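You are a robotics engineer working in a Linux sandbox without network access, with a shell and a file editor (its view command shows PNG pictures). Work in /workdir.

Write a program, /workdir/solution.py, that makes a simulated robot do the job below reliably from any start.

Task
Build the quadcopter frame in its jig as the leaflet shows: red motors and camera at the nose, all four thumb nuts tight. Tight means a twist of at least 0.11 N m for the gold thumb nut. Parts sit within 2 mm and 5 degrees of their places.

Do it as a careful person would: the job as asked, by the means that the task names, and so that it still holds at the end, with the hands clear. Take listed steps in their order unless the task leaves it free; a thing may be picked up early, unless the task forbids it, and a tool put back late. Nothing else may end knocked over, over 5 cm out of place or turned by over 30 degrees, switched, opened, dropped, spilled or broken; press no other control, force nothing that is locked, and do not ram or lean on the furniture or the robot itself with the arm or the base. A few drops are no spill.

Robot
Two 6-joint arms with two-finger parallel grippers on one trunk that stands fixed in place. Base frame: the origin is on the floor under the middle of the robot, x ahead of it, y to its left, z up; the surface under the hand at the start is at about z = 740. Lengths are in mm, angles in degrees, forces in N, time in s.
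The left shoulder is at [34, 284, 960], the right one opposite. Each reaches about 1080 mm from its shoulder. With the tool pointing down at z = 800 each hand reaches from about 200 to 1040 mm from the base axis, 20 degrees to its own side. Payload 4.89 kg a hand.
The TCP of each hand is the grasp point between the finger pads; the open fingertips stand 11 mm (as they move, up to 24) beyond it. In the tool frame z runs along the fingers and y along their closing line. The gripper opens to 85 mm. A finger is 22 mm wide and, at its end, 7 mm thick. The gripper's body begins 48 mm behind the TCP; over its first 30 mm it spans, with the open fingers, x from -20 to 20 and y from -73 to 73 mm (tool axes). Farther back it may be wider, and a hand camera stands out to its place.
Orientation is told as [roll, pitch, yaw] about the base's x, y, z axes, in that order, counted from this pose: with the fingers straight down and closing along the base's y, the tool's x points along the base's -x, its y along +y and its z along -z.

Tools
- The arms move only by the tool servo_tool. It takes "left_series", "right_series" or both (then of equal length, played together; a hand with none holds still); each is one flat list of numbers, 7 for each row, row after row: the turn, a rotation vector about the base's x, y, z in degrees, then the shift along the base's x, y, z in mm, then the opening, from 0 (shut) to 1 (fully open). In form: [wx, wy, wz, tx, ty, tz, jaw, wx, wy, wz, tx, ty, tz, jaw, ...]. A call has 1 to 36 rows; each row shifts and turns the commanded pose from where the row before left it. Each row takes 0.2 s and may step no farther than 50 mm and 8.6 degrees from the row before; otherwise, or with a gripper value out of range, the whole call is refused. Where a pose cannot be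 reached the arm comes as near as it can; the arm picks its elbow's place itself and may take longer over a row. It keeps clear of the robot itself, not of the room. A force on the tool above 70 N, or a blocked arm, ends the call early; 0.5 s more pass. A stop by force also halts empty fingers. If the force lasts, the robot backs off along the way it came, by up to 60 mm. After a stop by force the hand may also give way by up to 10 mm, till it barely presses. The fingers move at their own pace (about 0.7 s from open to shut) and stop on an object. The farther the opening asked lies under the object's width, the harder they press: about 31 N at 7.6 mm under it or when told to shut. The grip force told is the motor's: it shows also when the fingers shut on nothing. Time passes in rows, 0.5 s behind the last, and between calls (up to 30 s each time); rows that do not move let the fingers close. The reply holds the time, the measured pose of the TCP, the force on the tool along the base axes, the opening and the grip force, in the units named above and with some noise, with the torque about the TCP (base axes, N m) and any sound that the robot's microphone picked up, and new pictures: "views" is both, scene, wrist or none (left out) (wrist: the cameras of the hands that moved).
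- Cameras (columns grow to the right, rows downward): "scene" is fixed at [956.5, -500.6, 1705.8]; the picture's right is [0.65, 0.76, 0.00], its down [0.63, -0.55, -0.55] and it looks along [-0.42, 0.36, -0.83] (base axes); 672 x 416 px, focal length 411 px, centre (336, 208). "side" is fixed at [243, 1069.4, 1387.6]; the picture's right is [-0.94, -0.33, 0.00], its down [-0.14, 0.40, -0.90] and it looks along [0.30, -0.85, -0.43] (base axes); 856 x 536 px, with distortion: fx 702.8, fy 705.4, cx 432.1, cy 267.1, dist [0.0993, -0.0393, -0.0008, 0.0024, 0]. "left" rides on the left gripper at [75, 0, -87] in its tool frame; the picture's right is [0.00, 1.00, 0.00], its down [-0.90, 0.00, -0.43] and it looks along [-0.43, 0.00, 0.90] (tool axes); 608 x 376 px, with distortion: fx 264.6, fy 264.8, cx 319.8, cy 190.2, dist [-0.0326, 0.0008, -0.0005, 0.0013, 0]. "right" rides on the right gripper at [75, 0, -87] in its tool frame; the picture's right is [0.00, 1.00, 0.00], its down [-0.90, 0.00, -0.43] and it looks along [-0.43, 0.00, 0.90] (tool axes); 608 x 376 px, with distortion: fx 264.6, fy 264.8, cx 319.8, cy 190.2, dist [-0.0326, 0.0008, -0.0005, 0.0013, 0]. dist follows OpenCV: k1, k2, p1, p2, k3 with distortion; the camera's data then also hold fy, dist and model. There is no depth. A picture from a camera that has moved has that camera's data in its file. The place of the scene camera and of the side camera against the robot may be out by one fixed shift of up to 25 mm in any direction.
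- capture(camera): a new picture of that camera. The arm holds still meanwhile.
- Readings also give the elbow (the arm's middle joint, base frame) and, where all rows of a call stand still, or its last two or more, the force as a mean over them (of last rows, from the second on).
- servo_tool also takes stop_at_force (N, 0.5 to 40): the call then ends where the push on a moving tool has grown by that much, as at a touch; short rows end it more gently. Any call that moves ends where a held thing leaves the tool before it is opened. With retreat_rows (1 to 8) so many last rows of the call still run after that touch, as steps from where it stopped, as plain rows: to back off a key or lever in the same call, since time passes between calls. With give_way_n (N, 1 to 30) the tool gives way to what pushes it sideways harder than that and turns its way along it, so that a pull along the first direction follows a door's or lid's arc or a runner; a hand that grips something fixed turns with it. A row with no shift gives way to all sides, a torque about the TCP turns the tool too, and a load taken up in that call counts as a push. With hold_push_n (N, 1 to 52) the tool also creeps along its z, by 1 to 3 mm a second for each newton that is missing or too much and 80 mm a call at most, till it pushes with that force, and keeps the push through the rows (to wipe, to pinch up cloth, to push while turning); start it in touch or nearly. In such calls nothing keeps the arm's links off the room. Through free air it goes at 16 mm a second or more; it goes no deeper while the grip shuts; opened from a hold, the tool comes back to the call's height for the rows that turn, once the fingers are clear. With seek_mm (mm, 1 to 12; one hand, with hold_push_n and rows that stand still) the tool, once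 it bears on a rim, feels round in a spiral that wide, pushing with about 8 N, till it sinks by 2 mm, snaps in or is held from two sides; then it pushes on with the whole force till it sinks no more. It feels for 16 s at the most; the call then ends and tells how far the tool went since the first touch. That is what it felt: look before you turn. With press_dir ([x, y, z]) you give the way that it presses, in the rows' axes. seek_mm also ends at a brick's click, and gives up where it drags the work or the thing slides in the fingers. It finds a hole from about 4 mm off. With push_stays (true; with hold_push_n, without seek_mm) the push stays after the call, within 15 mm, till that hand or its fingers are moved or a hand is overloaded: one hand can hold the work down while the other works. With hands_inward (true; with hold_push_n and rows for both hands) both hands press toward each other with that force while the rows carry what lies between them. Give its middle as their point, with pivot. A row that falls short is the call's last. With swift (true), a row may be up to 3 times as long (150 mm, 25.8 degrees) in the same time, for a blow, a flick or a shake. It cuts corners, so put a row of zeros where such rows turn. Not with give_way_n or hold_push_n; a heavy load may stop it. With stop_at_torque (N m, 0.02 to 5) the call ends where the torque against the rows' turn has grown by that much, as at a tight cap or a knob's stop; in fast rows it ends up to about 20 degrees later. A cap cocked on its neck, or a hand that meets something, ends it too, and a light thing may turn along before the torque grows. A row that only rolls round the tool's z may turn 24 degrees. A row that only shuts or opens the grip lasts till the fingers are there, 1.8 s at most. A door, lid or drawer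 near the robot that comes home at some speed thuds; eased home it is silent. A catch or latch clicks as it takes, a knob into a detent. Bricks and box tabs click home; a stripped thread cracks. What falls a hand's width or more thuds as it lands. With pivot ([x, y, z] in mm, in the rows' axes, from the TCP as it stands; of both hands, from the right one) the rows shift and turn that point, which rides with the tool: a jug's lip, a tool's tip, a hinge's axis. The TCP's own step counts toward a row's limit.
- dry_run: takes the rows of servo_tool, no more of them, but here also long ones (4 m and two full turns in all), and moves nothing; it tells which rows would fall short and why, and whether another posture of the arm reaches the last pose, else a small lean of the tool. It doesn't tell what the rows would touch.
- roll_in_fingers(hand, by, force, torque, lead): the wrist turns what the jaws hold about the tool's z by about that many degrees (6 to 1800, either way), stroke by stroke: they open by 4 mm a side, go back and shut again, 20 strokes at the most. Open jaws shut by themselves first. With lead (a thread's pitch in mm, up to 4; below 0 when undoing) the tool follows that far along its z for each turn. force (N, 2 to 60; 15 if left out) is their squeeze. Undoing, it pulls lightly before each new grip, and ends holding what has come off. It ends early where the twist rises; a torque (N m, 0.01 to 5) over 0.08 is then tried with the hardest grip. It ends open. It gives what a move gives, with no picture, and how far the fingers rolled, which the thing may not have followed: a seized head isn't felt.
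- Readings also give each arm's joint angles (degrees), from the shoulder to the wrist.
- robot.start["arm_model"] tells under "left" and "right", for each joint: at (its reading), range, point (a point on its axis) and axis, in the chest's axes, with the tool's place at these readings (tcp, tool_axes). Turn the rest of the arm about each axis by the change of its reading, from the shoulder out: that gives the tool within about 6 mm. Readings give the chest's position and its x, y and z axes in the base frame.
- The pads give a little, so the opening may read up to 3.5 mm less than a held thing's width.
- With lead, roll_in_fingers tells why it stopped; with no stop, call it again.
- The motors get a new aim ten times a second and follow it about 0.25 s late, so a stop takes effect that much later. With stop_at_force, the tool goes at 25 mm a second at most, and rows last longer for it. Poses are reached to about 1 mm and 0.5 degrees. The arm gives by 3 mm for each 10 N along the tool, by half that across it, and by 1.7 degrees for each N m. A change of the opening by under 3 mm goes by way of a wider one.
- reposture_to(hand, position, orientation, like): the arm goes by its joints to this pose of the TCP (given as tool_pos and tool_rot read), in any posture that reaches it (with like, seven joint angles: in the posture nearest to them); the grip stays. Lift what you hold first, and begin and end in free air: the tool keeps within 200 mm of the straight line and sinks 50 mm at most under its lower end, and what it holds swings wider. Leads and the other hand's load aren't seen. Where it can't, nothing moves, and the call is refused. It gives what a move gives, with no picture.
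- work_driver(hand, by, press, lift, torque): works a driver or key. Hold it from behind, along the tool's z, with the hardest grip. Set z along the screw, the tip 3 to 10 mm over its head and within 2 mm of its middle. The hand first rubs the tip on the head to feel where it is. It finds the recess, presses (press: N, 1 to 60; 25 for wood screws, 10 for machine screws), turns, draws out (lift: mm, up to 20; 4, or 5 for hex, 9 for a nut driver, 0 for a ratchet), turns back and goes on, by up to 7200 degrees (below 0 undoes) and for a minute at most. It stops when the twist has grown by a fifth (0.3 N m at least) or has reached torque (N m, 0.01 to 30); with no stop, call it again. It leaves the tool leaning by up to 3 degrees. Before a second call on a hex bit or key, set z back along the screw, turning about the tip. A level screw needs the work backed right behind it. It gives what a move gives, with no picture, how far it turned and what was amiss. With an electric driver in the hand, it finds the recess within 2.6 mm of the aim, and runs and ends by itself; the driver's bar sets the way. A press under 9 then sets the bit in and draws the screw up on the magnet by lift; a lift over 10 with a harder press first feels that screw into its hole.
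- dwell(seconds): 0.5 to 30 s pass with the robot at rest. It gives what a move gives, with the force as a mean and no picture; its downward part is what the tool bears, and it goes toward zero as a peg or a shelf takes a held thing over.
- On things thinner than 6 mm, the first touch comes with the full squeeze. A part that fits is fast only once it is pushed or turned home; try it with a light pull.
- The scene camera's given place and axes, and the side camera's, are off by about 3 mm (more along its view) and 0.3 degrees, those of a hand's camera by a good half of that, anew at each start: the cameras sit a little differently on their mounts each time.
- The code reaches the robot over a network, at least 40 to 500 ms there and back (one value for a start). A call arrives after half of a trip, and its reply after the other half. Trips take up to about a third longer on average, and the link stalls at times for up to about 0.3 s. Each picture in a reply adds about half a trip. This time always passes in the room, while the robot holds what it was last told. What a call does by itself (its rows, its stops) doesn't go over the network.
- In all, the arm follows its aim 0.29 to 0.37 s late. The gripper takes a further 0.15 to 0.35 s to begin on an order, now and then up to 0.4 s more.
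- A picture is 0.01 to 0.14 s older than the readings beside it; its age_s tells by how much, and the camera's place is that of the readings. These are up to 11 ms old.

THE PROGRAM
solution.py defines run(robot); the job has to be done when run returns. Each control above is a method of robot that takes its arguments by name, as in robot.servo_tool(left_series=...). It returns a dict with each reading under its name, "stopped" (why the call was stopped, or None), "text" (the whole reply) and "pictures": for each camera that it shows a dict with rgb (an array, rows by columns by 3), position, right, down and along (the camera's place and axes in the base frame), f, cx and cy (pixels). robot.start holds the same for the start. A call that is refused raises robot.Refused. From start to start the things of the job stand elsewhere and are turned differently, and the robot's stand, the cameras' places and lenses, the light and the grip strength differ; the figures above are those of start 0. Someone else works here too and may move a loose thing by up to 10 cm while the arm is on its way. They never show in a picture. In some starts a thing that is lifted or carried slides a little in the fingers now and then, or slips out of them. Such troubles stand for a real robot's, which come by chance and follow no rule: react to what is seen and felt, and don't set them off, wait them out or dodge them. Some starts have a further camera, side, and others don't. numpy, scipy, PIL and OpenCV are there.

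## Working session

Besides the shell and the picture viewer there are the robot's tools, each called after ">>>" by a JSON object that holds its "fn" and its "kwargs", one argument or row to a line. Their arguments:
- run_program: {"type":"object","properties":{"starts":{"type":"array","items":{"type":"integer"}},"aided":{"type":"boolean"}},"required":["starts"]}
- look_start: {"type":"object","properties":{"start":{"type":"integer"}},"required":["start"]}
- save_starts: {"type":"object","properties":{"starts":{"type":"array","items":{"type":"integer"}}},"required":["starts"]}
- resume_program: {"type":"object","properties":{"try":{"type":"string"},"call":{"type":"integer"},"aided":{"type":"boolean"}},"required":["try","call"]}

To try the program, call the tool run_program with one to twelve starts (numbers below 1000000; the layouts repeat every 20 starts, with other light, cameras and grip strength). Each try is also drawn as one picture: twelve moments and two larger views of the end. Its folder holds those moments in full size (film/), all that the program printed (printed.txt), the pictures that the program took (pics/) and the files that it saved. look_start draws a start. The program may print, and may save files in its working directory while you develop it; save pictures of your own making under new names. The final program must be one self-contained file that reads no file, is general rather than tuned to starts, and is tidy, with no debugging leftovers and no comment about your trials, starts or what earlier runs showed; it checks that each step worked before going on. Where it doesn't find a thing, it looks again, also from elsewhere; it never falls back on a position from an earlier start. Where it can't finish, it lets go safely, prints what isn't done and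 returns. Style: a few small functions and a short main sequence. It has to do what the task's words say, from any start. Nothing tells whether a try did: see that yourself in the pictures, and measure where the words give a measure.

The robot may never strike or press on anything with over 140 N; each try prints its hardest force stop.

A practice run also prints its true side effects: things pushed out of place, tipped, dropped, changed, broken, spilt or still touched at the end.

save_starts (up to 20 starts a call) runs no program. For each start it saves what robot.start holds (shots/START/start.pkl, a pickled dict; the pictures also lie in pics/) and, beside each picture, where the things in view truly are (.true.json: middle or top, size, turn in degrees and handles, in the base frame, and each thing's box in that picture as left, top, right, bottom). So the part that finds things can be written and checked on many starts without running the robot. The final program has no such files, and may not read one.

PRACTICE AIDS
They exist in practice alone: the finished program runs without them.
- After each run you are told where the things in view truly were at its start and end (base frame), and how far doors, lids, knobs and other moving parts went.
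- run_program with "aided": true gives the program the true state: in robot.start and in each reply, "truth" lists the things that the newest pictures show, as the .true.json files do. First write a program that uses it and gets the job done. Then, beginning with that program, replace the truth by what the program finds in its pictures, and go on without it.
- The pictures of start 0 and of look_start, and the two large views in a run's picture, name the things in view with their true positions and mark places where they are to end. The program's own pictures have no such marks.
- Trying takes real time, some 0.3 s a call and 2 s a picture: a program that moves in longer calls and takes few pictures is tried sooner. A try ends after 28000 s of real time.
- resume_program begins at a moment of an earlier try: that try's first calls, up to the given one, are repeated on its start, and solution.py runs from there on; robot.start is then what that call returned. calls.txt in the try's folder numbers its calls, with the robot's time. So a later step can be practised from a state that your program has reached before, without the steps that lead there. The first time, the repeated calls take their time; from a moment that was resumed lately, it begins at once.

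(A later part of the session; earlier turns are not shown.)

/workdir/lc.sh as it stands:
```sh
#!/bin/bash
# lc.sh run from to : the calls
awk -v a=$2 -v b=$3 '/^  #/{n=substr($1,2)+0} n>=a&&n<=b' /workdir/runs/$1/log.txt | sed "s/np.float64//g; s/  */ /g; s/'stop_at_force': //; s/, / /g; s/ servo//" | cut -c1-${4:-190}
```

```bash
cd /workdir; ./lc.sh 025_start51 8 24 230 | grep -v view; ./lc.sh 025_start51 48 90 200 | grep -v view
```

```text
 #8 1288.4 l n4 d[ 0.03 0.09 -3.39] j26 {6} -> [640.4 10.7 857.3] [0.0 -0.2 65.6] F [0.7 0.0 -0.1] M [-0.04 0.01 0.0] w 26.5 0.0 
 #9 1289.9 l n4 d[ 0.07 0.1 -3.4 ] j26 {6} -> [640.9 11.6 853.9] [0.0 -0.2 65.6] F [-0.2 0.8 -0.7] M [-0.03 0.02 0.01] w 26.5 0.1 
 #10 1291.4 l n4 d[-0.17 -0.35 -0. ] j26 {6} -> [640.2 10.3 853.9] [0.0 -0.2 65.6] F [-0.1 0.4 0.1] M [0.0 0.01 0.01] w 26.5 0.1 
 #11 1293.8 l n8 d[ 0.15 0.23 -21. ] j26 {5} -> [640.3 10.0 833.1] [-0.3 0.2 65.6] F [0.2 -0.1 -0.6] M [-0.03 -0.03 -0.03] w 26.5 0.0 
SEEN [-0.09 -0.18 -0. 0. 0. -0. ] 0.97
 #13 1295.8 l n6 d[ 0.13 -0.16 -5. ] j26 {4} -> [640.0 11.3 827.8] [-0.3 0.2 65.6] F [0.1 0.6 0.2] M [-0.02 0.03 0.03] w 26.5 0.0 
EXP start -135.0 827.8
 #15 1312.0 l roll_ {'hand': 'left' 'by': 660 'torque': 0.04 'lead': 0.7} -> [640.4 11.1 827.5] [-0.3 0.1 -33.1] F [-0.3 -0.1 0.5] M [0.02 0.01 0.03] w 22.8 0.1 the twist at the wrist rose to the torque asked for {'fingers rolled'
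ROLL 660 0.04 the twist at the wrist rose to the torque asked for
EXP 0.04 67.0 the twist at the wrist rose to the torque asked for 827.5
 #17 1324.7 l roll_ {'hand': 'left' 'by': 120 'torque': 0.07 'lead': 0.7} -> [640.5 11.2 827.5] [-0.3 0.1 -43.9] F [0.0 -1.0 0.1] M [-0.01 0.04 0.02] w 22.8 0.2 the twist at the wrist rose to the torque asked for {'fingers rolled'
ROLL 120 0.07 the twist at the wrist rose to the torque asked for
EXP 0.07 58.0 the twist at the wrist rose to the torque asked for 827.5
 #19 1337.6 l roll_ {'hand': 'left' 'by': 120 'torque': 0.09 'lead': 0.7} -> [640.5 11.2 827.5] [-0.3 0.1 -57.5] F [-0.1 -0.4 0.4] M [0.04 0.03 -0.02] w 22.5 0.1 the twist at the wrist rose to the torque asked for {'fingers rolled
ROLL 120 0.09 the twist at the wrist rose to the torque asked for
EXP 0.09 49.0 the twist at the wrist rose to the torque asked for 827.5
 #21 1357.0 l roll_ {'hand': 'left' 'by': 120 'torque': 0.11 'lead': 0.7} -> [640.7 11.1 827.3] [0.2 -0.3 177.0] F [-1.1 -0.6 -0.8] M [0.0 0.02 0.0] w 22.6 0.0 {'fingers rolled': 120.0 'strokes': 3}
ROLL 120 0.11 
EXP 0.11 31.0 827.3
 #23 1389.0 l roll_ {'hand': 'left' 'by': 120 'torque': 0.18 'lead': 0.7} -> [640.3 10.7 826.8] [-0.1 -0.6 -122.4] F [-0.8 -0.1 -0.2] M [0.01 0.04 0.01] w 22.6 0.2 {'fingers rolled': 120.0 'strokes': 4}
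ROLL 120 0.18 
EXP 0.18 28.0 826.8
 #48 1449.8 l n6 d[0. 0. 0.] j0 {'stop_at_torque': 0.2} -> [640.7 10.8 828.4] [0.2 -0.2 -72.6] F [0.2 0.9 -1.0] M [0.0 -0.04 0.04] w 14.9 22.6 
EXP speed 23 dz 0 22.0 828.4
 #50 1451.3 l n1 d[0. 0. 0.] j26 -> [640.7 10.8 828.4] [0.2 -0.2 -72.6] F [0.8 0.6 -0.2] M [0.03 -0.04 0.05] w 25.5 0.2 
 #52 1456.0 l n19 d[ 0.13 -0.13 -0. ] j26 -> [640.6 10.7 828.4] [0.1 -0.1 65.4] F [0.2 0.7 -0.2] M [-0.03 0.01 0.03] w 25.5 0.0 
 #53 1457.3 l n1 d[0. 0. 0.] j0 -> [640.6 10.6 828.5] [0.1 -0.1 65.4] F [0.1 0.0 -0.2] M [-0.03 0.03 -0.01] w 15.0 22.8 
 #54 1460.0 l n6 d[0. 0. 0.] j0 {'stop_at_torque': 0.2} -> [640.8 10.9 828.3] [0.1 -0.1 -72.6] F [-0.8 -0.1 -0.3] M [0.0 0.0 0.09] w 15.0 22.3 
EXP speed 23 dz 0 22.0 828.3
 #56 1461.5 l n1 d[0. 0. 0.] j26 -> [640.8 10.8 828.3] [0.1 -0.1 -72.7] F [-0.2 0.6 -1.7] M [0.0 -0.02 0.0] w 25.8 0.1 
 #58 1466.1 l n19 d[ 0.05 -0.02 -0. ] j26 -> [640.3 10.7 828.5] [0.2 -0.1 65.5] F [0.1 -0.1 0.0] M [0.01 -0.03 0.02] w 25.9 0.1 
 #59 1467.5 l n1 d[0. 0. 0.] j0 -> [640.5 10.5 828.6] [0.2 -0.1 65.4] F [0.1 -0.4 -0.2] M [-0.02 -0.04 -0.01] w 15.0 23.2 
 #60 1470.2 l n6 d[0. 0. 0.] j0 {'stop_at_torque': 0.2} -> [640.8 10.7 828.4] [0.1 -0.1 -72.4] F [0.7 0.4 -0.2] M [-0.01 -0.03 0.08] w 15.0 22.6 
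EXP speed 23 dz 0 21.0 828.4
 #62 1471.6 l n1 d[0. 0. 0.] j26 -> [640.7 10.7 828.4] [0.1 -0.1 -72.4] F [0.7 -0.6 0.0] M [-0.02 0.0 0.02] w 26.1 0.1 
 #64 1476.3 l n19 d[-0.09 0.01 4. ] j26 -> [640.4 10.2 832.5] [0.3 -0.2 65.4] F [-0.4 -0.8 0.2] M [0.01 0.0 -0.02] w 26.1 0.0 
 #65 1477.6 l n1 d[0. 0. 0.] j0 -> [640.4 10.1 832.5] [0.3 -0.2 65.4] F [0.9 0.4 -0.4] M [-0.01 0.06 -0.02] w 14.9 23.2 
 #66 1481.0 l n9 d[0. 0. 0.] j0 {'stop_at_torque': 0.2} -> [640.4 10.8 832.4] [0.4 -0.2 -6.4] F [0.0 2.5 -0.2] M [0.0 0.03 0.08] w 14.9 22.6 
EXP speed 8 dz 4 21.0 832.4
 #68 1482.4 l n1 d[0. 0. 0.] j26 -> [640.4 9.9 832.5] [0.4 -0.2 -6.4] F [0.7 0.5 -0.3] M [0.02 -0.02 0.01] w 26.4 0.1 
 #70 1485.5 l n11 d[-0.11 0.04 0. ] j26 -> [640.2 10.4 832.6] [0.2 -0.1 65.6] F [-0.9 0.2 -0.1] M [0.02 0.02 -0.03] w 26.4 0.1 
 #71 1486.8 l n1 d[0. 0. 0.] j0 -> [640.4 10.3 832.7] [0.2 -0.1 65.6] F [0.6 -0.2 0.1] M [-0.02 -0.04 0.02] w 14.8 23.1 
 #72 1489.1 l n6 d[0. 0. 0.] j0 {'stop_at_torque': 0.2} -> [640.9 10.5 832.5] [0.0 -0.2 -72.3] F [-0.2 -0.4 0.2] M [0.02 -0.03 0.05] w 14.8 22.2 
EXP speed 23 dz 4 20.0 832.5
 #74 1490.6 l n1 d[0. 0. 0.] j26 -> [640.9 10.5 832.5] [0.0 -0.2 -72.3] F [0.1 -0.6 -0.2] M [0.03 0.02 0.03] w 25.6 0.0 
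 #76 1495.2 l n19 d[ 0.18 -0.01 -6.5 ] j26 -> [640.8 10.5 825.2] [0.1 -0.1 65.6] F [0.1 -0.6 -0.4] M [0.01 0.01 0.01] w 25.6 0.1 
 #77 1496.6 l n1 d[0. 0. 0.] j0 -> [640.5 10.7 825.6] [0.2 -0.1 65.6] F [-2.1 1.0 0.2] M [0.03 0.04 0.04] w 14.7 22.1 
 #78 1499.9 l n9 d[0. 0. 0.] j0 {'stop_at_torque': 0.2} -> [640.7 11.0 825.6] [0.1 0.1 -6.3] F [-1.2 3.3 0.0] M [0.05 0.01 0.1] w 14.7 22.6 
EXP speed 8 dz -2.5 -10.0 825.6
 #80 1501.3 l n1 d[0. 0. 0.] j26 -> [640.7 10.9 825.5] [0.1 0.1 -6.3] F [-0.5 0.0 -0.2] M [0.06 0.01 -0.04] w 25.7 0.1 
 #82 1504.4 l n11 d[-0.13 -0.01 0. ] j26 -> [640.7 10.8 825.5] [0.2 0.1 65.4] F [0.3 -0.3 -0.1] M [0.0 0.0 0.02] w 25.7 0.0 
 #83 1506.2 l n1 d[0. 0. 0.] j0 -> [640.6 10.9 825.7] [0.2 0.1 65.4] F [-1.0 0.0 2.1] M [0.03 0.0 0.0] w 14.7 22.3 
 #84 1508.9 l n6 d[0. 0. 0.] j0 {'stop_at_torque': 0.2} -> [640.7 10.8 825.7] [0.2 0.1 -72.3] F [0.3 2.4 -0.2] M [0.03 -0.01 0.05] w 14.8 22.9 
EXP speed 23 dz -2.5 -24.0 825.7
 #86 1510.4 l n1 d[0. 0. 0.] j26 -> [640.6 10.7 825.6] [0.2 0.1 -72.4] F [0.3 0.3 -0.4] M [-0.01 -0.01 0.0] w 25.7 0.0 
 #87 1511.7 l n1 d[0. 0. 0.] j36 -> [640.6 10.8 825.6] [0.2 0.1 -72.4] F [-0.7 0.1 -0.3] M [-0.02 -0.03 0.02] w 36.0 0.0 
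 #88 1513.4 l n5 d[-0. -0. 12.] j36 -> [640.7 10.7 837.9] [0.2 0.1 -72.3] F [0.3 -0.1 -0.5] M [0.03 0.01 0.02] w 36.0 0.1 
 #89 1514.9 l n4 d[-0. -0. 45.] j36 -> [640.0 10.5 882.8] [0.2 0.1 -72.3] F [0.6 0.6 0.2] M [0.01 -0.02 0.0] w 36.0 0.1 
cpu 1.534780364
```

```bash
cd /workdir && ls && wc -l src/*.py && cat src/f_work.py
```

```text
ba.py
base.py
col.py
dev.py
e.py
e1.py
e2.py
ed.py
en.sh
ex1.py
ex2.py
ex3.py
ex4.py
ex5.py
lc.sh
lg.sh
meas.py
mk.sh
mkres.py
my
pics
refine.py
runs
shots
sk.sh
sm.py
sm.sh
solution.py
src
src_v1
src_v2
src_v3
src_v4
start0
t1.py
t10.py
t11.py
t12.py
t13.py
t14.py
t15.py
t16.py
t17.py
t18.py
t19.py
t2.py
t20.py
t21.py
t22.py
t23.py
t24.py
t2b.py
t2c.py
t3.py
t4.py
t5.py
t6.py
t7.py
t8.py
t9.py
tools_layout.py
vis.py
x_drop.py
x_end.py
x_exp.py
x_res.py
x_test.py
  236 src/a_geometry.py
  172 src/b_vision.py
  256 src/c_search.py
  164 src/d_hand.py
  269 src/e_bench.py
  368 src/f_work.py
   37 src/z_debug.py
 1502 total


# ---------------------------------------------------------------- picking up and setting down

FLAT_SIDED = (RED_ARM, BLUE_ARM, FLIGHT_STACK, TOP_DECK)
FREE_SPOTS = list(product((-60, 0, 60, 120), (220, 280, 340, 400)))


def seat_for(hand, kind, seat, held):
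    """The hand's pose that puts a held part in its seat, with the wrist turned least."""
    poses = [hand.jig @ seat @ flat(yaw=turn) @ inv(held) for turn in kind.turns]
    return min(poses, key=lambda where: abs(hand.wrist(where)))


def resting(load, width):
    """The hand's pose over the ground when it sets a load down as nearly upright as it can."""
    angle = np.degrees(np.arctan2(-load.where[0, 2], load.where[2, 2]))
    lean = leaning(np.clip(angle, -35, 60))
    return at_height(lean, -min(apply(lean, load.points())[:, 2].min(), lowest_point(lean, width)))


def fitting_grip(bench, part, seat):
    """The hand and grip that best take a part straight to its seat; None if there are none."""
    def merit(hand, grip):
        here, there = part.where @ grip.where, seat_for(hand, part.kind, seat, inv(grip.where))
        wrists = abs(hand.wrist(here)), abs(hand.wrist(there))
        room = bench.room(hand, hand.within_wrist(here), grip.width)
        if (room < 0.3 or wrists[1] > hand.wrist_limit - 3
                or not hand.reaches(at_height(there, CARRY_HEIGHT))):
            return -np.inf
        return (min(room, 8) + 0.3 * min(room, 25) - 0.02 * wrists[0] - 0.01 * wrists[1]
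                - 4 * (wrists[0] > hand.wrist_limit) - 3 * grip.where[2, 3]
                + 30 * (hand.side == bench.side_of(here)))

    best = max(product(bench.hands.values(), part.kind.grips), key=lambda pair: merit(*pair))
    return best if tilt_of(part.where) < 0.1 and merit(*best) > -np.inf else None


def righting_grip(bench, part):
    """The hand and grip that best set a part upright on a free spot."""
    def cost(grip):
        there = resting(Part(part.kind, inv(grip.where)), grip.width)
        left = Part(part.kind, there @ inv(grip.where))
        lever = norm(apply(inv(grip.where), part.kind.mark)[:2])
        return (np.interp(tilt_of(left.where), (0, 20, 45, 110, 135), (0, 5, 40, 55, 95))
                + 1.6 * left.points()[:, 2].min() + 0.1 * lever + 16 / grip.overlap
                + (tilt_of(part.where @ grip.where) / 20) ** 2 + (tilt_of(there) / 30) ** 2)

    side = bench.side_of(part.where @ pose(part.kind.mark))
    grips = [grip for pinch in part.kind.pinches for grip in from_all_round(*pinch)
             if tilt_of(part.where @ grip.where) < 62]
    for grip, hand in product(sorted(grips, key=cost), (bench.hands[side], bench.hands[-side])):
        if (clearance(grip.where, grip.width + 3, part.kind.shape.skin) > 0
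                and bench.room(hand, hand.within_wrist(part.where @ grip.where), grip.width) > 0.3):
            return hand, grip
    raise Trouble(f"the {part.kind.name} lies where no hand can grip it")


def look_again(hand, part, within):
    """The part measured anew from close by."""
    shifts = (0, -8, 8, -16, 16, -24, 24) if part.kind.shape is ARM else (0, -4, 4)
    seen = best_fit([hand.look()], part.kind, [part.where @ flat(x) for x in shifts])
    log("SEEN", fmt(inv(part.where) @ seen.where), round(seen.support, 2))
    if seen.support < 0.55 or apart(seen.where, part.where) > within:
        raise Trouble(f"the {part.kind.name} is not where it was seen")
    return seen


def reach_for(bench, hand, part, grip):
    """Brings the open fingers round a part, looking at it on the way. Returns it as seen."""
    def short_of_it(distance):
        return hand.within_wrist(part.where @ grip.where) @ flat(z=distance)

    bench.hand_on(hand.side).jaw = grip.width + JAW_ROOM
    bench.travel(hand, short_of_it(APPROACH))
    part = look_again(hand, part, 10)
    hand.go(short_of_it(36), step=6)
    hand.ease(short_of_it(26))
    if not hand.creep(short_of_it(5), 3, 5):
        raise Trouble(f"the fingers met something beside the {part.kind.name}")
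    if grip in part.kind.grips:
        part = look_again(hand, part, 4)
    hand.creep(short_of_it(0), 1, 4)
    return part


def pick(bench, hand, part, grip):
    log("GRIP", part.kind.name, hand.name, fmt(part.where), fmt(grip.where), grip.width, "lean", round(tilt_of(part.where @ grip.where)), "room", round(bench.room(hand, part.where @ grip.where, grip.width), 1))
    part = reach_for(bench, hand, part, grip)
    hand.set_jaw(0)
    held = inv(hand.pose) @ part.where
    if grip in part.kind.grips:
        if part.kind in FLAT_SIDED:
            held = flat(yaw=-yaw_of(held @ grip.where)) @ held
        held[1, 3] = 0
    hand.load = Part(part.kind, held)
    hand.go(flat(z=15) @ hand.aim, step=5)
    if abs(hand.opening - grip.width) > 4:
        raise Trouble(f"the {part.kind.name} was not gripped as meant")


def let_go(hand):
    hand.set_jaw(max(hand.jaw, min(hand.opening + 10, FULL_OPENING)))
    hand.load = None
    hand.go(hand.aim @ flat(z=12), step=4)
    hand.go(hand.aim @ flat(z=45))


def lower_onto_mat(bench, hand):
    """Lowers the held part onto a free spot of the mat."""
    rest, points = resting(hand.load, hand.opening), hand.load.points()[::7]
    taken = KDTree(bench.obstacles()[:, :2])

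    def merit(where):
        space = taken.query(apply(where, points)[:, :2])[0].min()
        return (min(space, 45) + 5 * min(bench.room(hand, where, hand.opening), 20)
                - 0.03 * norm(where[:2, 3]) - 0.1 * max(abs(hand.wrist(where)) - 120, 0))

    goal = max((hand.within_wrist(flat(*bench.jig[:3, 3] + (x, y * hand.side, 0), yaw) @ rest)
                for x, y in FREE_SPOTS for yaw in range(0, 360, 45)), key=merit)
    log("SET DOWN", fmt(goal), "part tilt", round(tilt_of(goal @ hand.load.where)))
    bench.travel(hand, flat(z=50) @ goal)
    if hand.creep(flat(z=8) @ goal, 4, 3):
        hand.creep(flat(z=-3) @ goal, 1, 3)


def free_hand(bench, hand):
    """Sets down what the hand still holds, and draws it back."""
    try:
        if hand.load:
            lower_onto_mat(bench, hand)
    except Trouble as trouble:
        if hand.load:
            raise
        print(f"A part fell: {trouble}.")
    let_go(hand)


# ---------------------------------------------------------------- building

NUT_HEIGHT = 12.0
SNUG = 0.07
TIGHT = (0.18, 0.15, 0.135, 0.125, 0.12, 0.115)
STRAIGHT = (0.4, 0.45, 0.5, 0.6, 0.7)
PROBES = [(0, 0)] + [(radius * np.cos(angle), radius * np.sin(angle))
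                     for radius in (1.3, 2.5) for angle in np.radians((0, 180, 60, 240, 120, 300))]


def check_load(hand):
    """Measures how the part lies in the fingers."""
    kind, view = hand.load.kind, hand.look()
    spread = (3, 3, 0.02, 0.02, 0.02, 0.05 if kind in FLAT_SIDED else 2)
    seen = best_fit([view], kind, [view.hand @ hand.load.where], spread)
    log("HELD", fmt(inv(view.hand) @ seen.where @ inv(hand.load.where)), round(seen.support, 2))
    if seen.support < 0.4:
        raise Trouble(f"the {kind.name} has slid in the fingers")
    hand.load = Part(kind, inv(view.hand) @ seen.where)


def push_for(kind):
    """The most force for a held part. An arm is held far from its hole and would tip."""
    return 3.5 if kind.shape is ARM else 8


def enter(hand, above):
    """Feels the held part onto the studs' tips; `above` is the hand's pose as it reaches them."""
    depth = 1.1 if hand.load.kind is THUMB_NUT else 3
    for probe in PROBES[:1] + PROBES:
        aim = flat(*probe) @ above
        hand.ease(flat(z=2) @ aim)
        hand.creep(flat(z=-4.5) @ aim, 0.6, push_for(hand.load.kind))
        log("ENTER", np.array(probe), (hand.pose - above)[:3, 3], hand.force)
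        if hand.pose[2, 3] < above[2, 3] - depth:
            return
        hand.go(at_height(hand.aim, above[2, 3] + 3), step=2)
    raise Trouble(f"the {hand.load.kind.name} did not go onto the studs")


def slide_home(hand, goal):
    """Slides the held part down the studs, and feels around where it catches on a pin."""
    for probe in PROBES[:7]:
        aim = flat(*0.75 * np.array(probe)) @ goal
        if any(probe):
            hand.ease(at_height(aim, hand.aim[2, 3] - 1))
        if hand.aim[2, 3] > goal[2, 3] + 9:
            hand.creep(flat(z=8) @ aim, 2, push_for(hand.load.kind))
        if hand.aim[2, 3] < goal[2, 3] + 9:
            hand.creep(flat(z=-2) @ aim, 0.8, push_for(hand.load.kind))
        log("HOME", np.array(probe), (hand.pose - goal)[:3, 3], hand.force)
        if hand.pose[2, 3] < goal[2, 3] + 1.3:
            return
        hand.go(flat(z=3) @ hand.aim, step=1.5)
    hand.go(at_height(goal, hand.aim[2, 3]), flat(z=50) @ goal, step=3)
    raise Trouble(f"the {hand.load.kind.name} did not slide down to its seat")


def run_down(hand):
    """Turns a nut lightly, by five and a half turns or till it is snug."""
    for _ in range(3):
        hand.roll(660, SNUG)
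        if hand.stopped:
            break


def screw_on(hand, goal):
    """Runs the held nut down, not yet snug, and feels its height; if wrong, takes it off again."""
    top = (goal @ hand.load.where)[2, 3] + NUT_HEIGHT
    load, hand.load = hand.load, None
    run_down(hand)
    hand.go(flat(z=20) @ hand.aim, step=4)
    hand.set_jaw(4)
    gap = hand.feel(at_height(hand.aim, top), 4) - top
    log("NUT TOP", gap)
    hand.go(flat(z=5) @ hand.aim, step=4)
    if gap > 1.5:
        hand.set_jaw(THUMB_NUT.grips[0].width + JAW_ROOM)
        hand.creep(at_height(hand.aim, goal[2, 3] + gap), 1, 4)
        for _ in range(4):
            hand.roll(-720, TIGHT[0])
            if hand.opening < THUMB_NUT.grips[0].width + 2:
                hand.load, hand.jaw = load, 0
                break
    if abs(gap) > 1.5:
        raise Trouble("a thumb nut did not go down to the deck")


def in_seat(views, kind, where):
    """The part as the views show it in its seat; None if it isn't there."""
    part = best_fit(views, kind, [where])
    log("PLACED", kind.name, len(views), fmt(inv(where) @ part.where), round(part.support, 2))
    turned = abs(yaw_of(inv(where) @ part.where))
    return part if part.support > 0.5 and apart(part.where, where) < 2 and turned < 5 else None


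def is_seated(bench, hand, kind, where):
    """Looks at a fitted part from where the hand is and, in doubt, from all round."""
    return bool(in_seat([hand.look()], kind, where)
                or in_seat(bench.look_around(apply(where, kind.mark)), kind, where))


def install(bench, hand, seat):
    """Puts the held part over its studs and down in its seat, and checks that it stays there."""
    kind, rise = hand.load.kind, flat(z=STUD_TOP - seat[2, 3])
    check_load(hand)
    bench.travel(hand, flat(z=12) @ rise @ seat_for(hand, kind, seat, hand.load.where))
    check_load(hand)
    goal = seat_for(hand, kind, seat, hand.load.where)
    enter(hand, rise @ goal)
    if kind is THUMB_NUT:
        screw_on(hand, goal)
    else:
        slide_home(hand, flat(*(hand.aim - goal)[:2, 3]) @ goal)
        let_go(hand)
        if not is_seated(bench, hand, kind, hand.jig @ seat):
            raise Trouble(f"the {kind.name} is not in its seat")
    bench.fitted.append(Part(kind, hand.jig @ seat))


def fit(bench, kind, seat):
    """Fits a part. One that lies badly, slides or falls is set on the mat and taken anew."""
    part = bench.take(kind, seat)
    for _ in range(10):
        hand, grip = fitting_grip(bench, part, seat) or righting_grip(bench, part)
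        try:
            pick(bench, hand, part, grip)
            if grip in kind.grips:
                install(bench, hand, seat)
                return True
        except Trouble as trouble:
            print(f"Trying again: {trouble}.")
            log("TROUBLE", trouble)
        free_hand(bench, hand)
        part = bench.search(kind, hand.pose @ flat(z=-57) @ inv(grip.where))
    raise Trouble(f"the {kind.name} could not be fitted")


def tighten(bench, kind, seat):
    """Turns a nut till it bears the twist; where the fingers slip first, a lesser one will do."""
    hand = bench.hands[bench.side_of(bench.jig @ seat)]
    where = hand.neutral((hand.jig @ seat)[:3, 3], UP) @ flat(yaw=90)
    for _ in range(3):
        reach_for(bench, hand, Part(kind, where), kind.grips[0])
        run_down(hand)
        tight = any(hand.roll(120, torque) for torque in TIGHT)
        let_go(hand)
        if tight:
            return True
    return False


def skew(hand, kind, where):
    """The angle by which the frame, or an arm's motor, stands aside; NaN if it isn't seen."""
    part = best_fit([hand.look()], kind, [where])
    x, y, _ = apply(inv(where), part.mark())
    angle = yaw_of(inv(where) @ part.where) if kind is FRAME else np.degrees(np.arctan2(y, x))
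    log("SKEW", kind.name[0], round(hand.jaw), round(angle, 2), fmt(inv(where) @ part.where)[[0, 1, 5]], round(part.support, 2))
    return angle if part.support > 0.45 else np.nan


def was_straight(bench, kind, seat, limit):
    """Whether a fitted part is straight. If not, the hand grips it and turns it back."""
    hand = bench.hand_on(bench.side_of(bench.jig @ seat))
    where, grip = hand.jig @ seat, kind.grips[0]
    hand.jaw = grip.width + JAW_ROOM
    bench.travel(hand, flat(z=APPROACH) @ where @ grip.where)
    if abs(skew(hand, kind, where)) < limit:
        return True
    hand.ease(flat(z=40) @ where @ grip.where)
    if hand.creep(where @ grip.where, 3, 4):
        hand.set_jaw(0)
        for _ in range(8):
            angle = skew(hand, kind, where)
            if not (abs(angle) > 0.2
                    and hand.creep(where @ flat(yaw=-angle) @ inv(where) @ hand.aim, 0.5, 8)):
                break
    let_go(hand)
    return False


def square_up(bench, kind, seat):
    """Straightens the frame in the jig and the arms on the frame, till all of them stay so."""
    places = [(kind, seat)] + ARMS[::-1]
    return any(all([was_straight(bench, *place, limit) for place in places]) for limit in STRAIGHT)


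ARMS = [(RED_ARM, flat(-38, 20, 23, 130)), (BLUE_ARM, flat(38, 20, 23, 50)),
        (RED_ARM, flat(-38, -20, 23, -130)), (BLUE_ARM, flat(38, -20, 23, -50))]
BODY = [(FLIGHT_STACK, flat(0, 0, 29)), (CAMERA, flat(-38, 0, 31, 180)), (TAIL, flat(38, 0, 31)),
        (TOP_DECK, flat(0, 0, 57.5))]
NUTS = [(THUMB_NUT, flat(*seat[:2, 3], 60)) for _, seat in ARMS]
WHOLE = [(FRAME, BODY[-1][1])]
# Turning the nuts turns the frame within its play, and an arm that is still loose stays behind.
STAGES = [(fit, ARMS + BODY + NUTS[::-1]), (square_up, WHOLE), (tighten, NUTS[:1]),
          (square_up, WHOLE), (tighten, NUTS[:0:-1]), (square_up, WHOLE)]
STEPS = [(work, kind, seat) for work, places in STAGES for kind, seat in places]


def title(work, kind, seat):
    return f"{work.__name__} the {kind.name} at ({seat[0, 3]:.0f}, {seat[1, 3]:.0f})"


def withdraw(bench, hand):
    """Frees a hand and takes it clear of the work."""
    try:
        if hand.load or hand.jaw == 0:
            free_hand(bench, hand)
        bench.park(hand)
    except (Trouble, hand.robot.Refused) as trouble:
        hand.set_jaw(FULL_OPENING)
        print(f"The {hand.name} hand is not parked: {trouble}.")


def run(robot):
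    bench, done = Bench(robot), {title(*step): False for step in STEPS}
    try:
        bench.survey()
        log("LOOSE", len(bench.loose), [f"{part.kind.name[:4]} {part.support:.2f}" for part in bench.loose])
        for work, kind, seat in STEPS:
            done[title(work, kind, seat)] = work(bench, kind, seat)
    except (Trouble, robot.Refused) as trouble:
        print(f"Stopped: {trouble}.")
        log("STOPPED", trouble)
    for hand in sorted(bench.hands.values(), key=lambda one: one.aim[2, 3]):
        withdraw(bench, hand)
    if all(done.values()):
        print("The frame is built and its four thumb nuts are tight.")
    else:
        print("Not done:", "; ".join(step for step in done if not done[step]))
```

```bash
cd /workdir && cat src/d_hand.py src/e_bench.py
```

```text
# ---------------------------------------------------------------- the hands

FULL_OPENING = 85.0
MOST_ROWS = 36
THREAD_PITCH = 0.7
TOOL_LENGTH, WRIST_LINK, ARM_LENGTH = 242.0, 100.0, 813.0
UPPER_HAND = np.array([((-40, -24, 70), (40, 24, 300)), ((-24, -40, 70), (24, 40, 300)),
                       ((-20, -64, 55), (20, 64, 100)), ((-102, -24, 82), (56, 24, 135))])


def camera_pose(picture):
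    axes = np.array([picture["right"], picture["down"], picture["along"]]).T
    return pose(picture["position"], turn_of(axes))


def nearest_on(poses, reached):
    """The pose on the way through `poses` that is most like `reached`."""
    between = [blend(a, b, t) for a, b in zip(poses, poses[1:]) for t in np.linspace(0, 1, 21)]
    return min(between, key=lambda one: unlike(one, reached))


def clearance(where, opening, points):
    """How far the points lie outside a hand with that pose and opening."""
    boxes = np.vstack([gripper_boxes(opening), UPPER_HAND])
    local = apply(inv(where), points)[:, None]
    return np.maximum(boxes[:, 0] - local, local - boxes[:, 1]).max(-1).min()


def lowest_point(where, opening):
    """The height of the lowest corner of a hand with that pose and opening."""
    boxes = np.vstack([gripper_boxes(opening), UPPER_HAND])
    return where[2, 3] + (boxes * where[2, :3]).min(1).sum(1).min()


class Hand:
    """One arm. The hand's frame lies at the TCP, z upward, x away from its camera."""

    def __init__(self, robot, name):
        self.robot, self.name, self.side = robot, name, 1 if name == "left" else -1
        model = robot.start["arm_model"][name]
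        self.base = np.add(model["point"][0], robot.start["chest position"])
        self.crank = abs(np.dot(np.subtract(model["tcp"], model["point"][0]), model["axis"][1]))
        self.wrist_limit = model["range"][-1][1] - 1
        self.read(robot.start)
        self.aim, self.jaw = self.pose, FULL_OPENING
        self.jig = self.load = None
        self.eye = self.told_eye = inv(self.pose) @ camera_pose(robot.start["pictures"][name])
        self.cast = colour_cast(robot.start["pictures"][name]["rgb"])

    def read(self, reply):
        turn = Rotation.from_euler("xyz", reply[self.name + "_tool_rot"], degrees=True)
        self.pose = pose(reply[self.name + "_tool_pos"], turn.as_rotvec(degrees=True))
        self.force = np.array(reply[self.name + "_ft_force"])
        self.opening = reply[self.name + "_width"]
        self.stopped = reply["stopped"] or ("out of reach" in reply["text"] and "out of reach") or ""
        if "left the tool" in self.stopped or self.opening < 3:
            self.load = None

    def look(self):
        picture = self.robot.capture(camera=self.name)["pictures"][self.name]
        hand = camera_pose(picture) @ inv(self.told_eye)
        hand[:3, 3] = self.pose[:3, 3]
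        return View(picture, hand, self.eye, self.opening, self.cast)

    def neutral(self, place, up):
        """The hand's pose at that place, with its z along `up` and the last joint at zero."""
        x, y, _ = place + TOOL_LENGTH * up - self.base
        heading = np.arctan2(y, x) + self.side * np.arcsin(self.crank / np.hypot(x, y))
        ahead = unit(np.cross((-np.sin(heading), np.cos(heading), 0), up))
        return np.r_[np.c_[ahead, np.cross(up, ahead), up, place], [[0, 0, 0, 1]]]

    def wrist(self, where):
        """The last joint's angle in that pose."""
        return yaw_of(inv(self.neutral(where[:3, 3], where[:3, 2])) @ where)

    def wrist_joints(self, where):
        """The middles of the three wrist joints, from the hand toward the elbow."""
        last, middle = apply(self.neutral(where[:3, 3], where[:3, 2]),
                             [(0, 0, TOOL_LENGTH), (-WRIST_LINK, 0, TOOL_LENGTH)])
        outward = unit(np.cross((0, 0, self.side), middle - self.base))
        return np.array([last, middle, middle + self.crank * outward])

    def reaches(self, where):
        return norm(self.wrist_joints(where)[1] - self.base) < np.hypot(ARM_LENGTH, self.crank)

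    def within_reach(self, where):
        """The pose drawn toward the shoulder till the arm reaches it."""
        while not self.reaches(where):
            where = flat(*3 * unit(self.base[:2] - where[:2, 3])) @ where
        return where

    def within_wrist(self, where):
        """The pose turned back into the last joint's range."""
        wrist = self.wrist(where)
        return where @ flat(yaw=np.clip(wrist, -self.wrist_limit, self.wrist_limit) - wrist)

    def path(self, start, goal, step=30.0, eased=True, least=1):
        """Poses along the straight way to the goal, turning the way that the wrist allows."""
        first, last = (np.r_[end[:3, 3], end[:3, 2], self.wrist(end)] for end in (start, goal))
        count = max(int(norm((last - first)[:3]) / step) + 1, least)
        while True:
            pace = np.convolve(np.ones(count), np.ones(3 if eased else 1))
            stages = first + np.outer(np.cumsum(pace) / pace.sum(), last - first)
            poses = [self.neutral(stage[:3], unit(stage[3:6])) @ flat(yaw=stage[6]) for stage in stages]
            turn = max(norm(turn_of(inv(a) @ b)) for a, b in zip([start] + poses, poses))
            if turn < 8.3:
                return poses
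            count = int(count * turn / 8.3) + 1

    def play(self, poses, **options):
        """Follows the poses; False if the move was stopped or fell short."""
        for first in range(0, len(poses), MOST_ROWS):
            stages, rows = [self.aim] + poses[first:first + MOST_ROWS], []
            for aim, goal in zip(stages, stages[1:]):
                rows += [*turn_of(goal @ inv(aim)), *(goal - aim)[:3, 3], self.jaw / FULL_OPENING]
            series = {self.name + "_series": [float(value) for value in rows]}
            self.read(self.robot.servo_tool(**series, **options))
            self.aim = nearest_on(stages, self.pose) if self.stopped else stages[-1]
            if unlike(self.aim, self.pose) > 7:
                self.aim, self.stopped = self.pose, self.stopped or "it fell short"
            if self.stopped:
                return False
        return True

    def go(self, *goals, step=30.0):
        """Moves through free air."""
        goals = [self.within_reach(goal) for goal in goals]
        legs = [(a, b) for a, b in zip([self.aim] + goals, goals) if unlike(a, b) > 0.05]
        if not self.play([stage for a, b in legs for stage in self.path(a, b, step)]):
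            raise Trouble(f"the {self.name} hand was stopped: {self.stopped}")

    def ease(self, goal):
        """Comes slowly and exactly to the goal, learning how far the arm stands from its aim."""
        for stages_left in (3, 2, 1, 1, 1, 1):
            way = self.path(self.aim, goal, 1.5, eased=False, least=4 * stages_left)
            if not self.play(way[:len(way) // stages_left], stop_at_force=6):
                raise Trouble(f"the {self.name} hand touched something")
            error = norm((self.pose - self.aim)[:2, 3])
            self.aim = blend(self.aim, self.pose, 0.85 if error > 1.2 else 0.45)
            if stages_left == 1 and error < 0.8:
                break

    def creep(self, goal, step, force):
        """Moves evenly till the goal (True) or a touch (False)."""
        return self.play(self.path(self.aim, goal, step, eased=False), stop_at_force=force)

    def set_jaw(self, opening):
        self.jaw = opening
        self.play([self.aim])

    def roll(self, by, torque):
        """Turns a nut, stroke by stroke; True if its twist reached the torque."""
        self.read(self.robot.roll_in_fingers(hand=self.name, by=by, torque=torque,
                                             lead=float(np.sign(by) * THREAD_PITCH)))
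        self.aim, self.jaw = self.pose, self.opening
        log("ROLL", by, torque, self.stopped)
        return "rose to the torque" in self.stopped

    def feel(self, surface, reach):
        """The height at which the fingertips stop, going up to `reach` below a surface."""
        self.creep(flat(z=tip_depth(self.jaw) - reach) @ surface, 0.8, 4)
        return self.pose[2, 3] - tip_depth(self.opening)


# ---------------------------------------------------------------- the bench

STUD_TOP = 66.0
JAW_ROOM = 11.0
APPROACH = 55.0
CARRY_HEIGHT = TABLE + 108
SURVEY_HEIGHT = TABLE + 320
SURVEY_SPOTS = [(-130, 300), (10, 340), (140, 300)]
FURTHER_SPOTS = [(70, 150), (-60, 60), (-170, 150), (-80, 470), (190, 430)]
CALIBRATION_POSES = [flat(z=110, yaw=yaw) @ pose((25 + 1.3 * lean, aside, 0), (0, lean, 0))
                     for yaw, lean, aside in ((-125, 0, -70), (-75, -20, -70), (-25, 0, 70),
                                              (25, 0, -70), (75, -20, 70), (125, 0, 70))]


def hidden_by(view, points, spot):
    """Whether the spot is pictured within the outline of these points."""
    outline = cv2.convexHull(view.pixels(points).astype(np.float32))
    return cv2.pointPolygonTest(outline, tuple(view.pixels(spot)), False) > 0


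class Bench:
    """What is known of the jig, the leaflet and the parts, and the hands' ways among them."""

    def __init__(self, robot):
        self.hands = {1: Hand(robot, "left"), -1: Hand(robot, "right")}
        self.jig = self.leaflet = None
        self.fixtures, self.loose, self.fitted = [], [], []

    def before_leaflet(self, where):
        """The pose drawn toward the robot till the hand can turn and pass the leaflet."""
        if self.leaflet is None or where[2, 3] > SURVEY_HEIGHT - 10:
            return where
        excess = max((inv(self.leaflet) @ where)[0, 3] + 75, 0)
        return pose(-excess * self.leaflet[:3, 0]) @ where

    def travel(self, hand, goal):
        """Moves a hand up, across and down to the goal. A load that leans is carried higher."""
        leans = hand.load and max(tilt_of(hand.aim), tilt_of(goal)) > 10
        z = max(hand.aim[2, 3], goal[2, 3], CARRY_HEIGHT + (90 if leans else 0))
        start, end = at_height(hand.aim, z), at_height(goal, z)
        hand.go(start, self.before_leaflet(start), self.before_leaflet(end), end, goal,
                step=20 if hand.load else 40)

    def park(self, hand):
        goal = flat(400, 470 * hand.side, SURVEY_HEIGHT)
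        if apart(hand.aim, goal) > 10:
            self.travel(hand, goal)

    def hand_on(self, side):
        """The hand of that side, with the other one out of its way."""
        self.park(self.hands[-side])
        return self.hands[side]

    def side_of(self, where):
        return 1 if where[1, 3] > self.jig[1, 3] else -1

    def look_from(self, hand, where):
        hand.jaw = FULL_OPENING
        self.travel(hand, where)
        return hand.look()

    def find_jig(self, hand):
        area = (250, -550), (1100, 550)
        for x, y in ((520, 0), (680, 100), (420, -100), (600, -200)):
            view = self.look_from(hand, flat(x, y, SURVEY_HEIGHT))
            for _ in range(3):
                board = largest_patch(view, WOOD, TABLE + 10, *area)
                if cv2.contourArea(board) < 8000:
                    break
                x, y = cv2.minAreaRect(board)[0]
                view = self.look_from(hand, flat(x - 20, y, SURVEY_HEIGHT))
                jig = jig_in(view, largest_patch(view, WOOD, TABLE + 10, *area))
                if jig is not None:
                    return jig
        raise Trouble("the jig was not found")

    def find_leaflet(self, hand):
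        for x, y in ((60, 0), (100, 100), (100, -100), (0, 0)):
            spot = (*(self.jig[:2, 3] + (x, y)), SURVEY_HEIGHT)
            leaflet = leaflet_in(self.look_from(hand, pose(spot, (0, -20, 0))), self.jig)
            if leaflet is not None:
                return leaflet
        raise Trouble("the leaflet, which the hands must avoid, was not found")

    def feel_height(self, hand):
        """The table's height, from a light touch on the jig's board."""
        hand.jaw = 20
        board = self.jig @ flat(0, 95 * hand.side, 10)
        self.travel(hand, flat(z=46) @ board)
        height = hand.feel(board, 14)
        if not hand.stopped:
            raise Trouble("the jig's board was not felt")
        return height - 10

    def calibrate(self, hand):
        """Finds the camera's true pose on the hand, and the jig's exact pose."""
        self.travel(hand, self.jig @ CALIBRATION_POSES[0])
        hand.set_jaw(FULL_OPENING)
        views = []
        for where in CALIBRATION_POSES:
            hand.go(self.jig @ where)
            views.append(hand.look())

        def place(values):
            hand.eye = hand.told_eye @ pose(values[:3], values[3:6])
            for view in views:
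                view.eye = hand.eye
            return self.jig @ flat(values[6], values[7], 0, values[8])

        spread = (5, 5, 5, 0.5, 0.5, 0.5, 9, 9, 5)
        hand.jig = place(fit_edges(views, JIG, place, spread, (12, 9, 6, 3, 2, 2)))
        log("CAL", fmt(hand.jig), fmt(inv(hand.told_eye) @ hand.eye), [round(view.support(JIG, hand.jig), 2) for view in views])
        if np.mean([view.support(JIG, hand.jig) for view in views]) < 0.7:
            raise Trouble(f"the {hand.name} camera could not be calibrated on the jig")
        self.jig = hand.jig

    def survey(self):
        for hand in self.hands.values():
            hand.go(at_height(hand.aim, max(hand.aim[2, 3], SURVEY_HEIGHT)))
        hand = self.hand_on(-1)
        self.jig = self.find_jig(hand)
        self.leaflet = self.find_leaflet(hand)
        self.jig = at_height(self.jig, self.feel_height(hand))
        for side in (-1, 1):
            self.calibrate(self.hand_on(side))
            for x, y in SURVEY_SPOTS:
                self.list_parts(x, y * side)
        for side, (x, y) in product((1, -1), FURTHER_SPOTS):
            if any(len(self.listed(kind)) < count for kind, count in KIT.items()):
                self.list_parts(x, y * side)
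        studs = [(x, y, z) for x, y in STUDS for z in range(24, int(STUD_TOP) + 1, 6)]
        self.fixtures = [apply(self.jig, [*JIG.skin, *studs]), apply(self.leaflet, LEAFLET.skin)]

    def list_parts(self, x, y):
        """Lists the parts that are seen from a spot beside the jig."""
        view = self.look_down(self.jig[:2, 3] + (x, y))
        for kind in KIT:
            for part in self.sightings(view, kind):
                self.note(part)

    def listed(self, kind):
        return [part for part in self.loose if part.kind is kind]

    def look_down(self, spot):
        """A view from high above a spot."""
        where = flat(*spot, SURVEY_HEIGHT)
        hand = self.hand_on(self.side_of(where))
        hand.go(at_height(hand.aim, SURVEY_HEIGHT), step=40)
        return self.look_from(hand, where)

    def look_around(self, spot):
        """Close views of a spot from four sides."""
        hand, views = self.hand_on(self.side_of(pose(spot))), []
        for yaw in (-135, -45, 45, 135):
            where = hand.neutral(np.r_[spot[:2], CARRY_HEIGHT], UP) @ flat(yaw=yaw) @ flat(-25)
            where = hand.within_reach(where)
            if clearance(where, FULL_OPENING, self.obstacles()) < 15:
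                where = self.before_leaflet(where)
            views.append(self.look_from(hand, where))
        return views

    def ground_at(self, point):
        """The height of the mat or of the jig's board."""
        on_board = np.abs(apply(inv(self.jig), point)[:2]).max() < 137
        return self.jig[2, 3] + 10 * on_board

    def levels(self, kind, point):
        """The heights at which a part can lie there. The deck may lie on its rest."""
        return self.ground_at(point) + np.array([14, 0] if kind is TOP_DECK else [0])

    def is_grain(self, view, spot):
        """Whether a golden patch is just the pale grain of the jig's board."""
        ring = view.pixels(spot + [[(3 * x, 3 * y, 0) for x, y in CORNERS]])
        pale = sample(np.abs(view.tints), ring).mean() < 0.55
        return pale and hidden_by(view, apply(self.jig, JIG.corners), spot)

    def patches_in(self, view, kind):
        """The patches on the bench that could be the mark of a part of this kind."""
        for spot in patches(view, kind.colour, kind.mark_radius, TABLE + kind.mark[2]):
            x, y = spot[:2] - self.jig[:2, 3]
            on_leaflet = hidden_by(view, apply(self.leaflet, LEAFLET.corners), spot)
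            grain = kind is THUMB_NUT and self.is_grain(view, spot)
            if -260 < x < 430 and abs(y) < 620 and not on_leaflet and not grain:
                yield spot

    def sightings(self, view, kind):
        """The parts of a kind that a view shows lying upright."""
        for spot in self.patches_in(view, kind):
            marks = [view.on_level(view.pixels(spot), level + kind.mark[2])
                     for level in self.levels(kind, spot)]
            part = max((best_fit([view], kind, likely_poses(view, kind, mark)) for mark in marks),
                       key=lambda fit: fit.support)
            if part.support > 0.65 and view.shows(part.points()).mean() > 0.85:
                yield part

    def note(self, part):
        """Lists a part, unless a better sighting is listed in the same place."""
        def rank(one):
            return one.kind is not THUMB_NUT, one.support

        def covers(one, other):
            return norm((one.points() - other.mark())[:, :2], axis=1).min() < 9

        rivals = [other for other in self.loose if covers(other, part) or covers(part, other)]
        if all(rank(part) > rank(other) for other in rivals):
            self.loose = [other for other in self.loose if other not in rivals] + [part]

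    def take(self, kind, seat):
        """Takes a part of this kind off the list, best from the side of its seat."""
        side, parts = self.side_of(self.jig @ seat), self.listed(kind)
        if parts:
            part = max(parts, key=lambda one: one.support + 0.2 * (self.side_of(one.where) == side))
            self.loose.remove(part)
        else:
            part = self.search(kind, self.jig @ flat(y=300 * side))
        if kind is TOP_DECK:
            self.fixtures.append(part.points() - 10 * UP)
        return part

    def is_listed(self, view, kind, spot):
        """Whether a patch belongs to a listed part. The arms' plugs are yellow like the nuts."""
        parts = self.loose + self.fitted
        marks = [part.mark() for part in parts if part.kind.colour is kind.colour]
        if kind is THUMB_NUT:
            marks += [apply(part.where, ARM_PLUG) for part in parts if part.kind.shape is ARM]
        return any(norm(view.on_level(view.pixels(spot), mark[2]) - mark) < kind.mark_radius
                   for mark in marks)

    def search(self, kind, last):
        """Finds a part that isn't listed, however it lies, beginning where it was last."""
        def distance(spot):
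            return norm(spot[:2] - apply(last, kind.mark)[:2])

        lookouts = [self.jig[:2, 3] + (x, y * side)
                    for side in self.hands for x, y in SURVEY_SPOTS + FURTHER_SPOTS]
        for lookout in [last[:2, 3] - (40, 0)] + sorted(lookouts, key=distance):
            view = self.look_down(lookout)
            for spot in sorted(self.patches_in(view, kind), key=distance):
                if not self.is_listed(view, kind, spot):
                    ray = view.on_level(view.pixels(spot), TABLE + np.arange(0, 90, 2)[:, None])
                    part = stray_part(self.look_around(spot), kind, ray, last)
                    log("STRAY", kind.name, spot, fmt(part.where), round(part.support, 2))
                    if part.support > (0.55 if kind in (CAMERA, TAIL) else 0.65):
                        return self.settled(part)
        raise Trouble(f"no loose {kind.name} was found")

    def settled(self, part):
        """The part laid exactly level where it was measured as nearly so."""
        middle = part.points().mean(0)
        for level in self.levels(part.kind, part.mark()):
            where = flat(*part.where[:2, 3], level, yaw_of(part.where))
            if tilt_of(part.where) < 4 and norm(Part(part.kind, where).points().mean(0) - middle) < 2:
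                part.where = where
        return part

    def obstacles(self):
        """Points on the jig, the leaflet, the deck's rest and the listed parts."""
        return np.vstack(self.fixtures + [part.points() for part in self.loose + self.fitted])

    def room(self, hand, where, width):
        """How far a hand that grips there keeps from other things; -1 if it can't go there."""
        points, joints = self.obstacles(), hand.wrist_joints(where)
        possible = (hand.reaches(where) and hand.reaches(where @ flat(z=APPROACH))
                    and lowest_point(where, width) > self.ground_at(where[:3, 3]) - 0.6
                    and min(*joints[:, 1] * hand.side, where[1, 3] * hand.side) > -260
                    and norm(points[:, None] - joints, axis=2).min() > 90)
        return clearance(where, width + JAW_ROOM, points) if possible else -1
```

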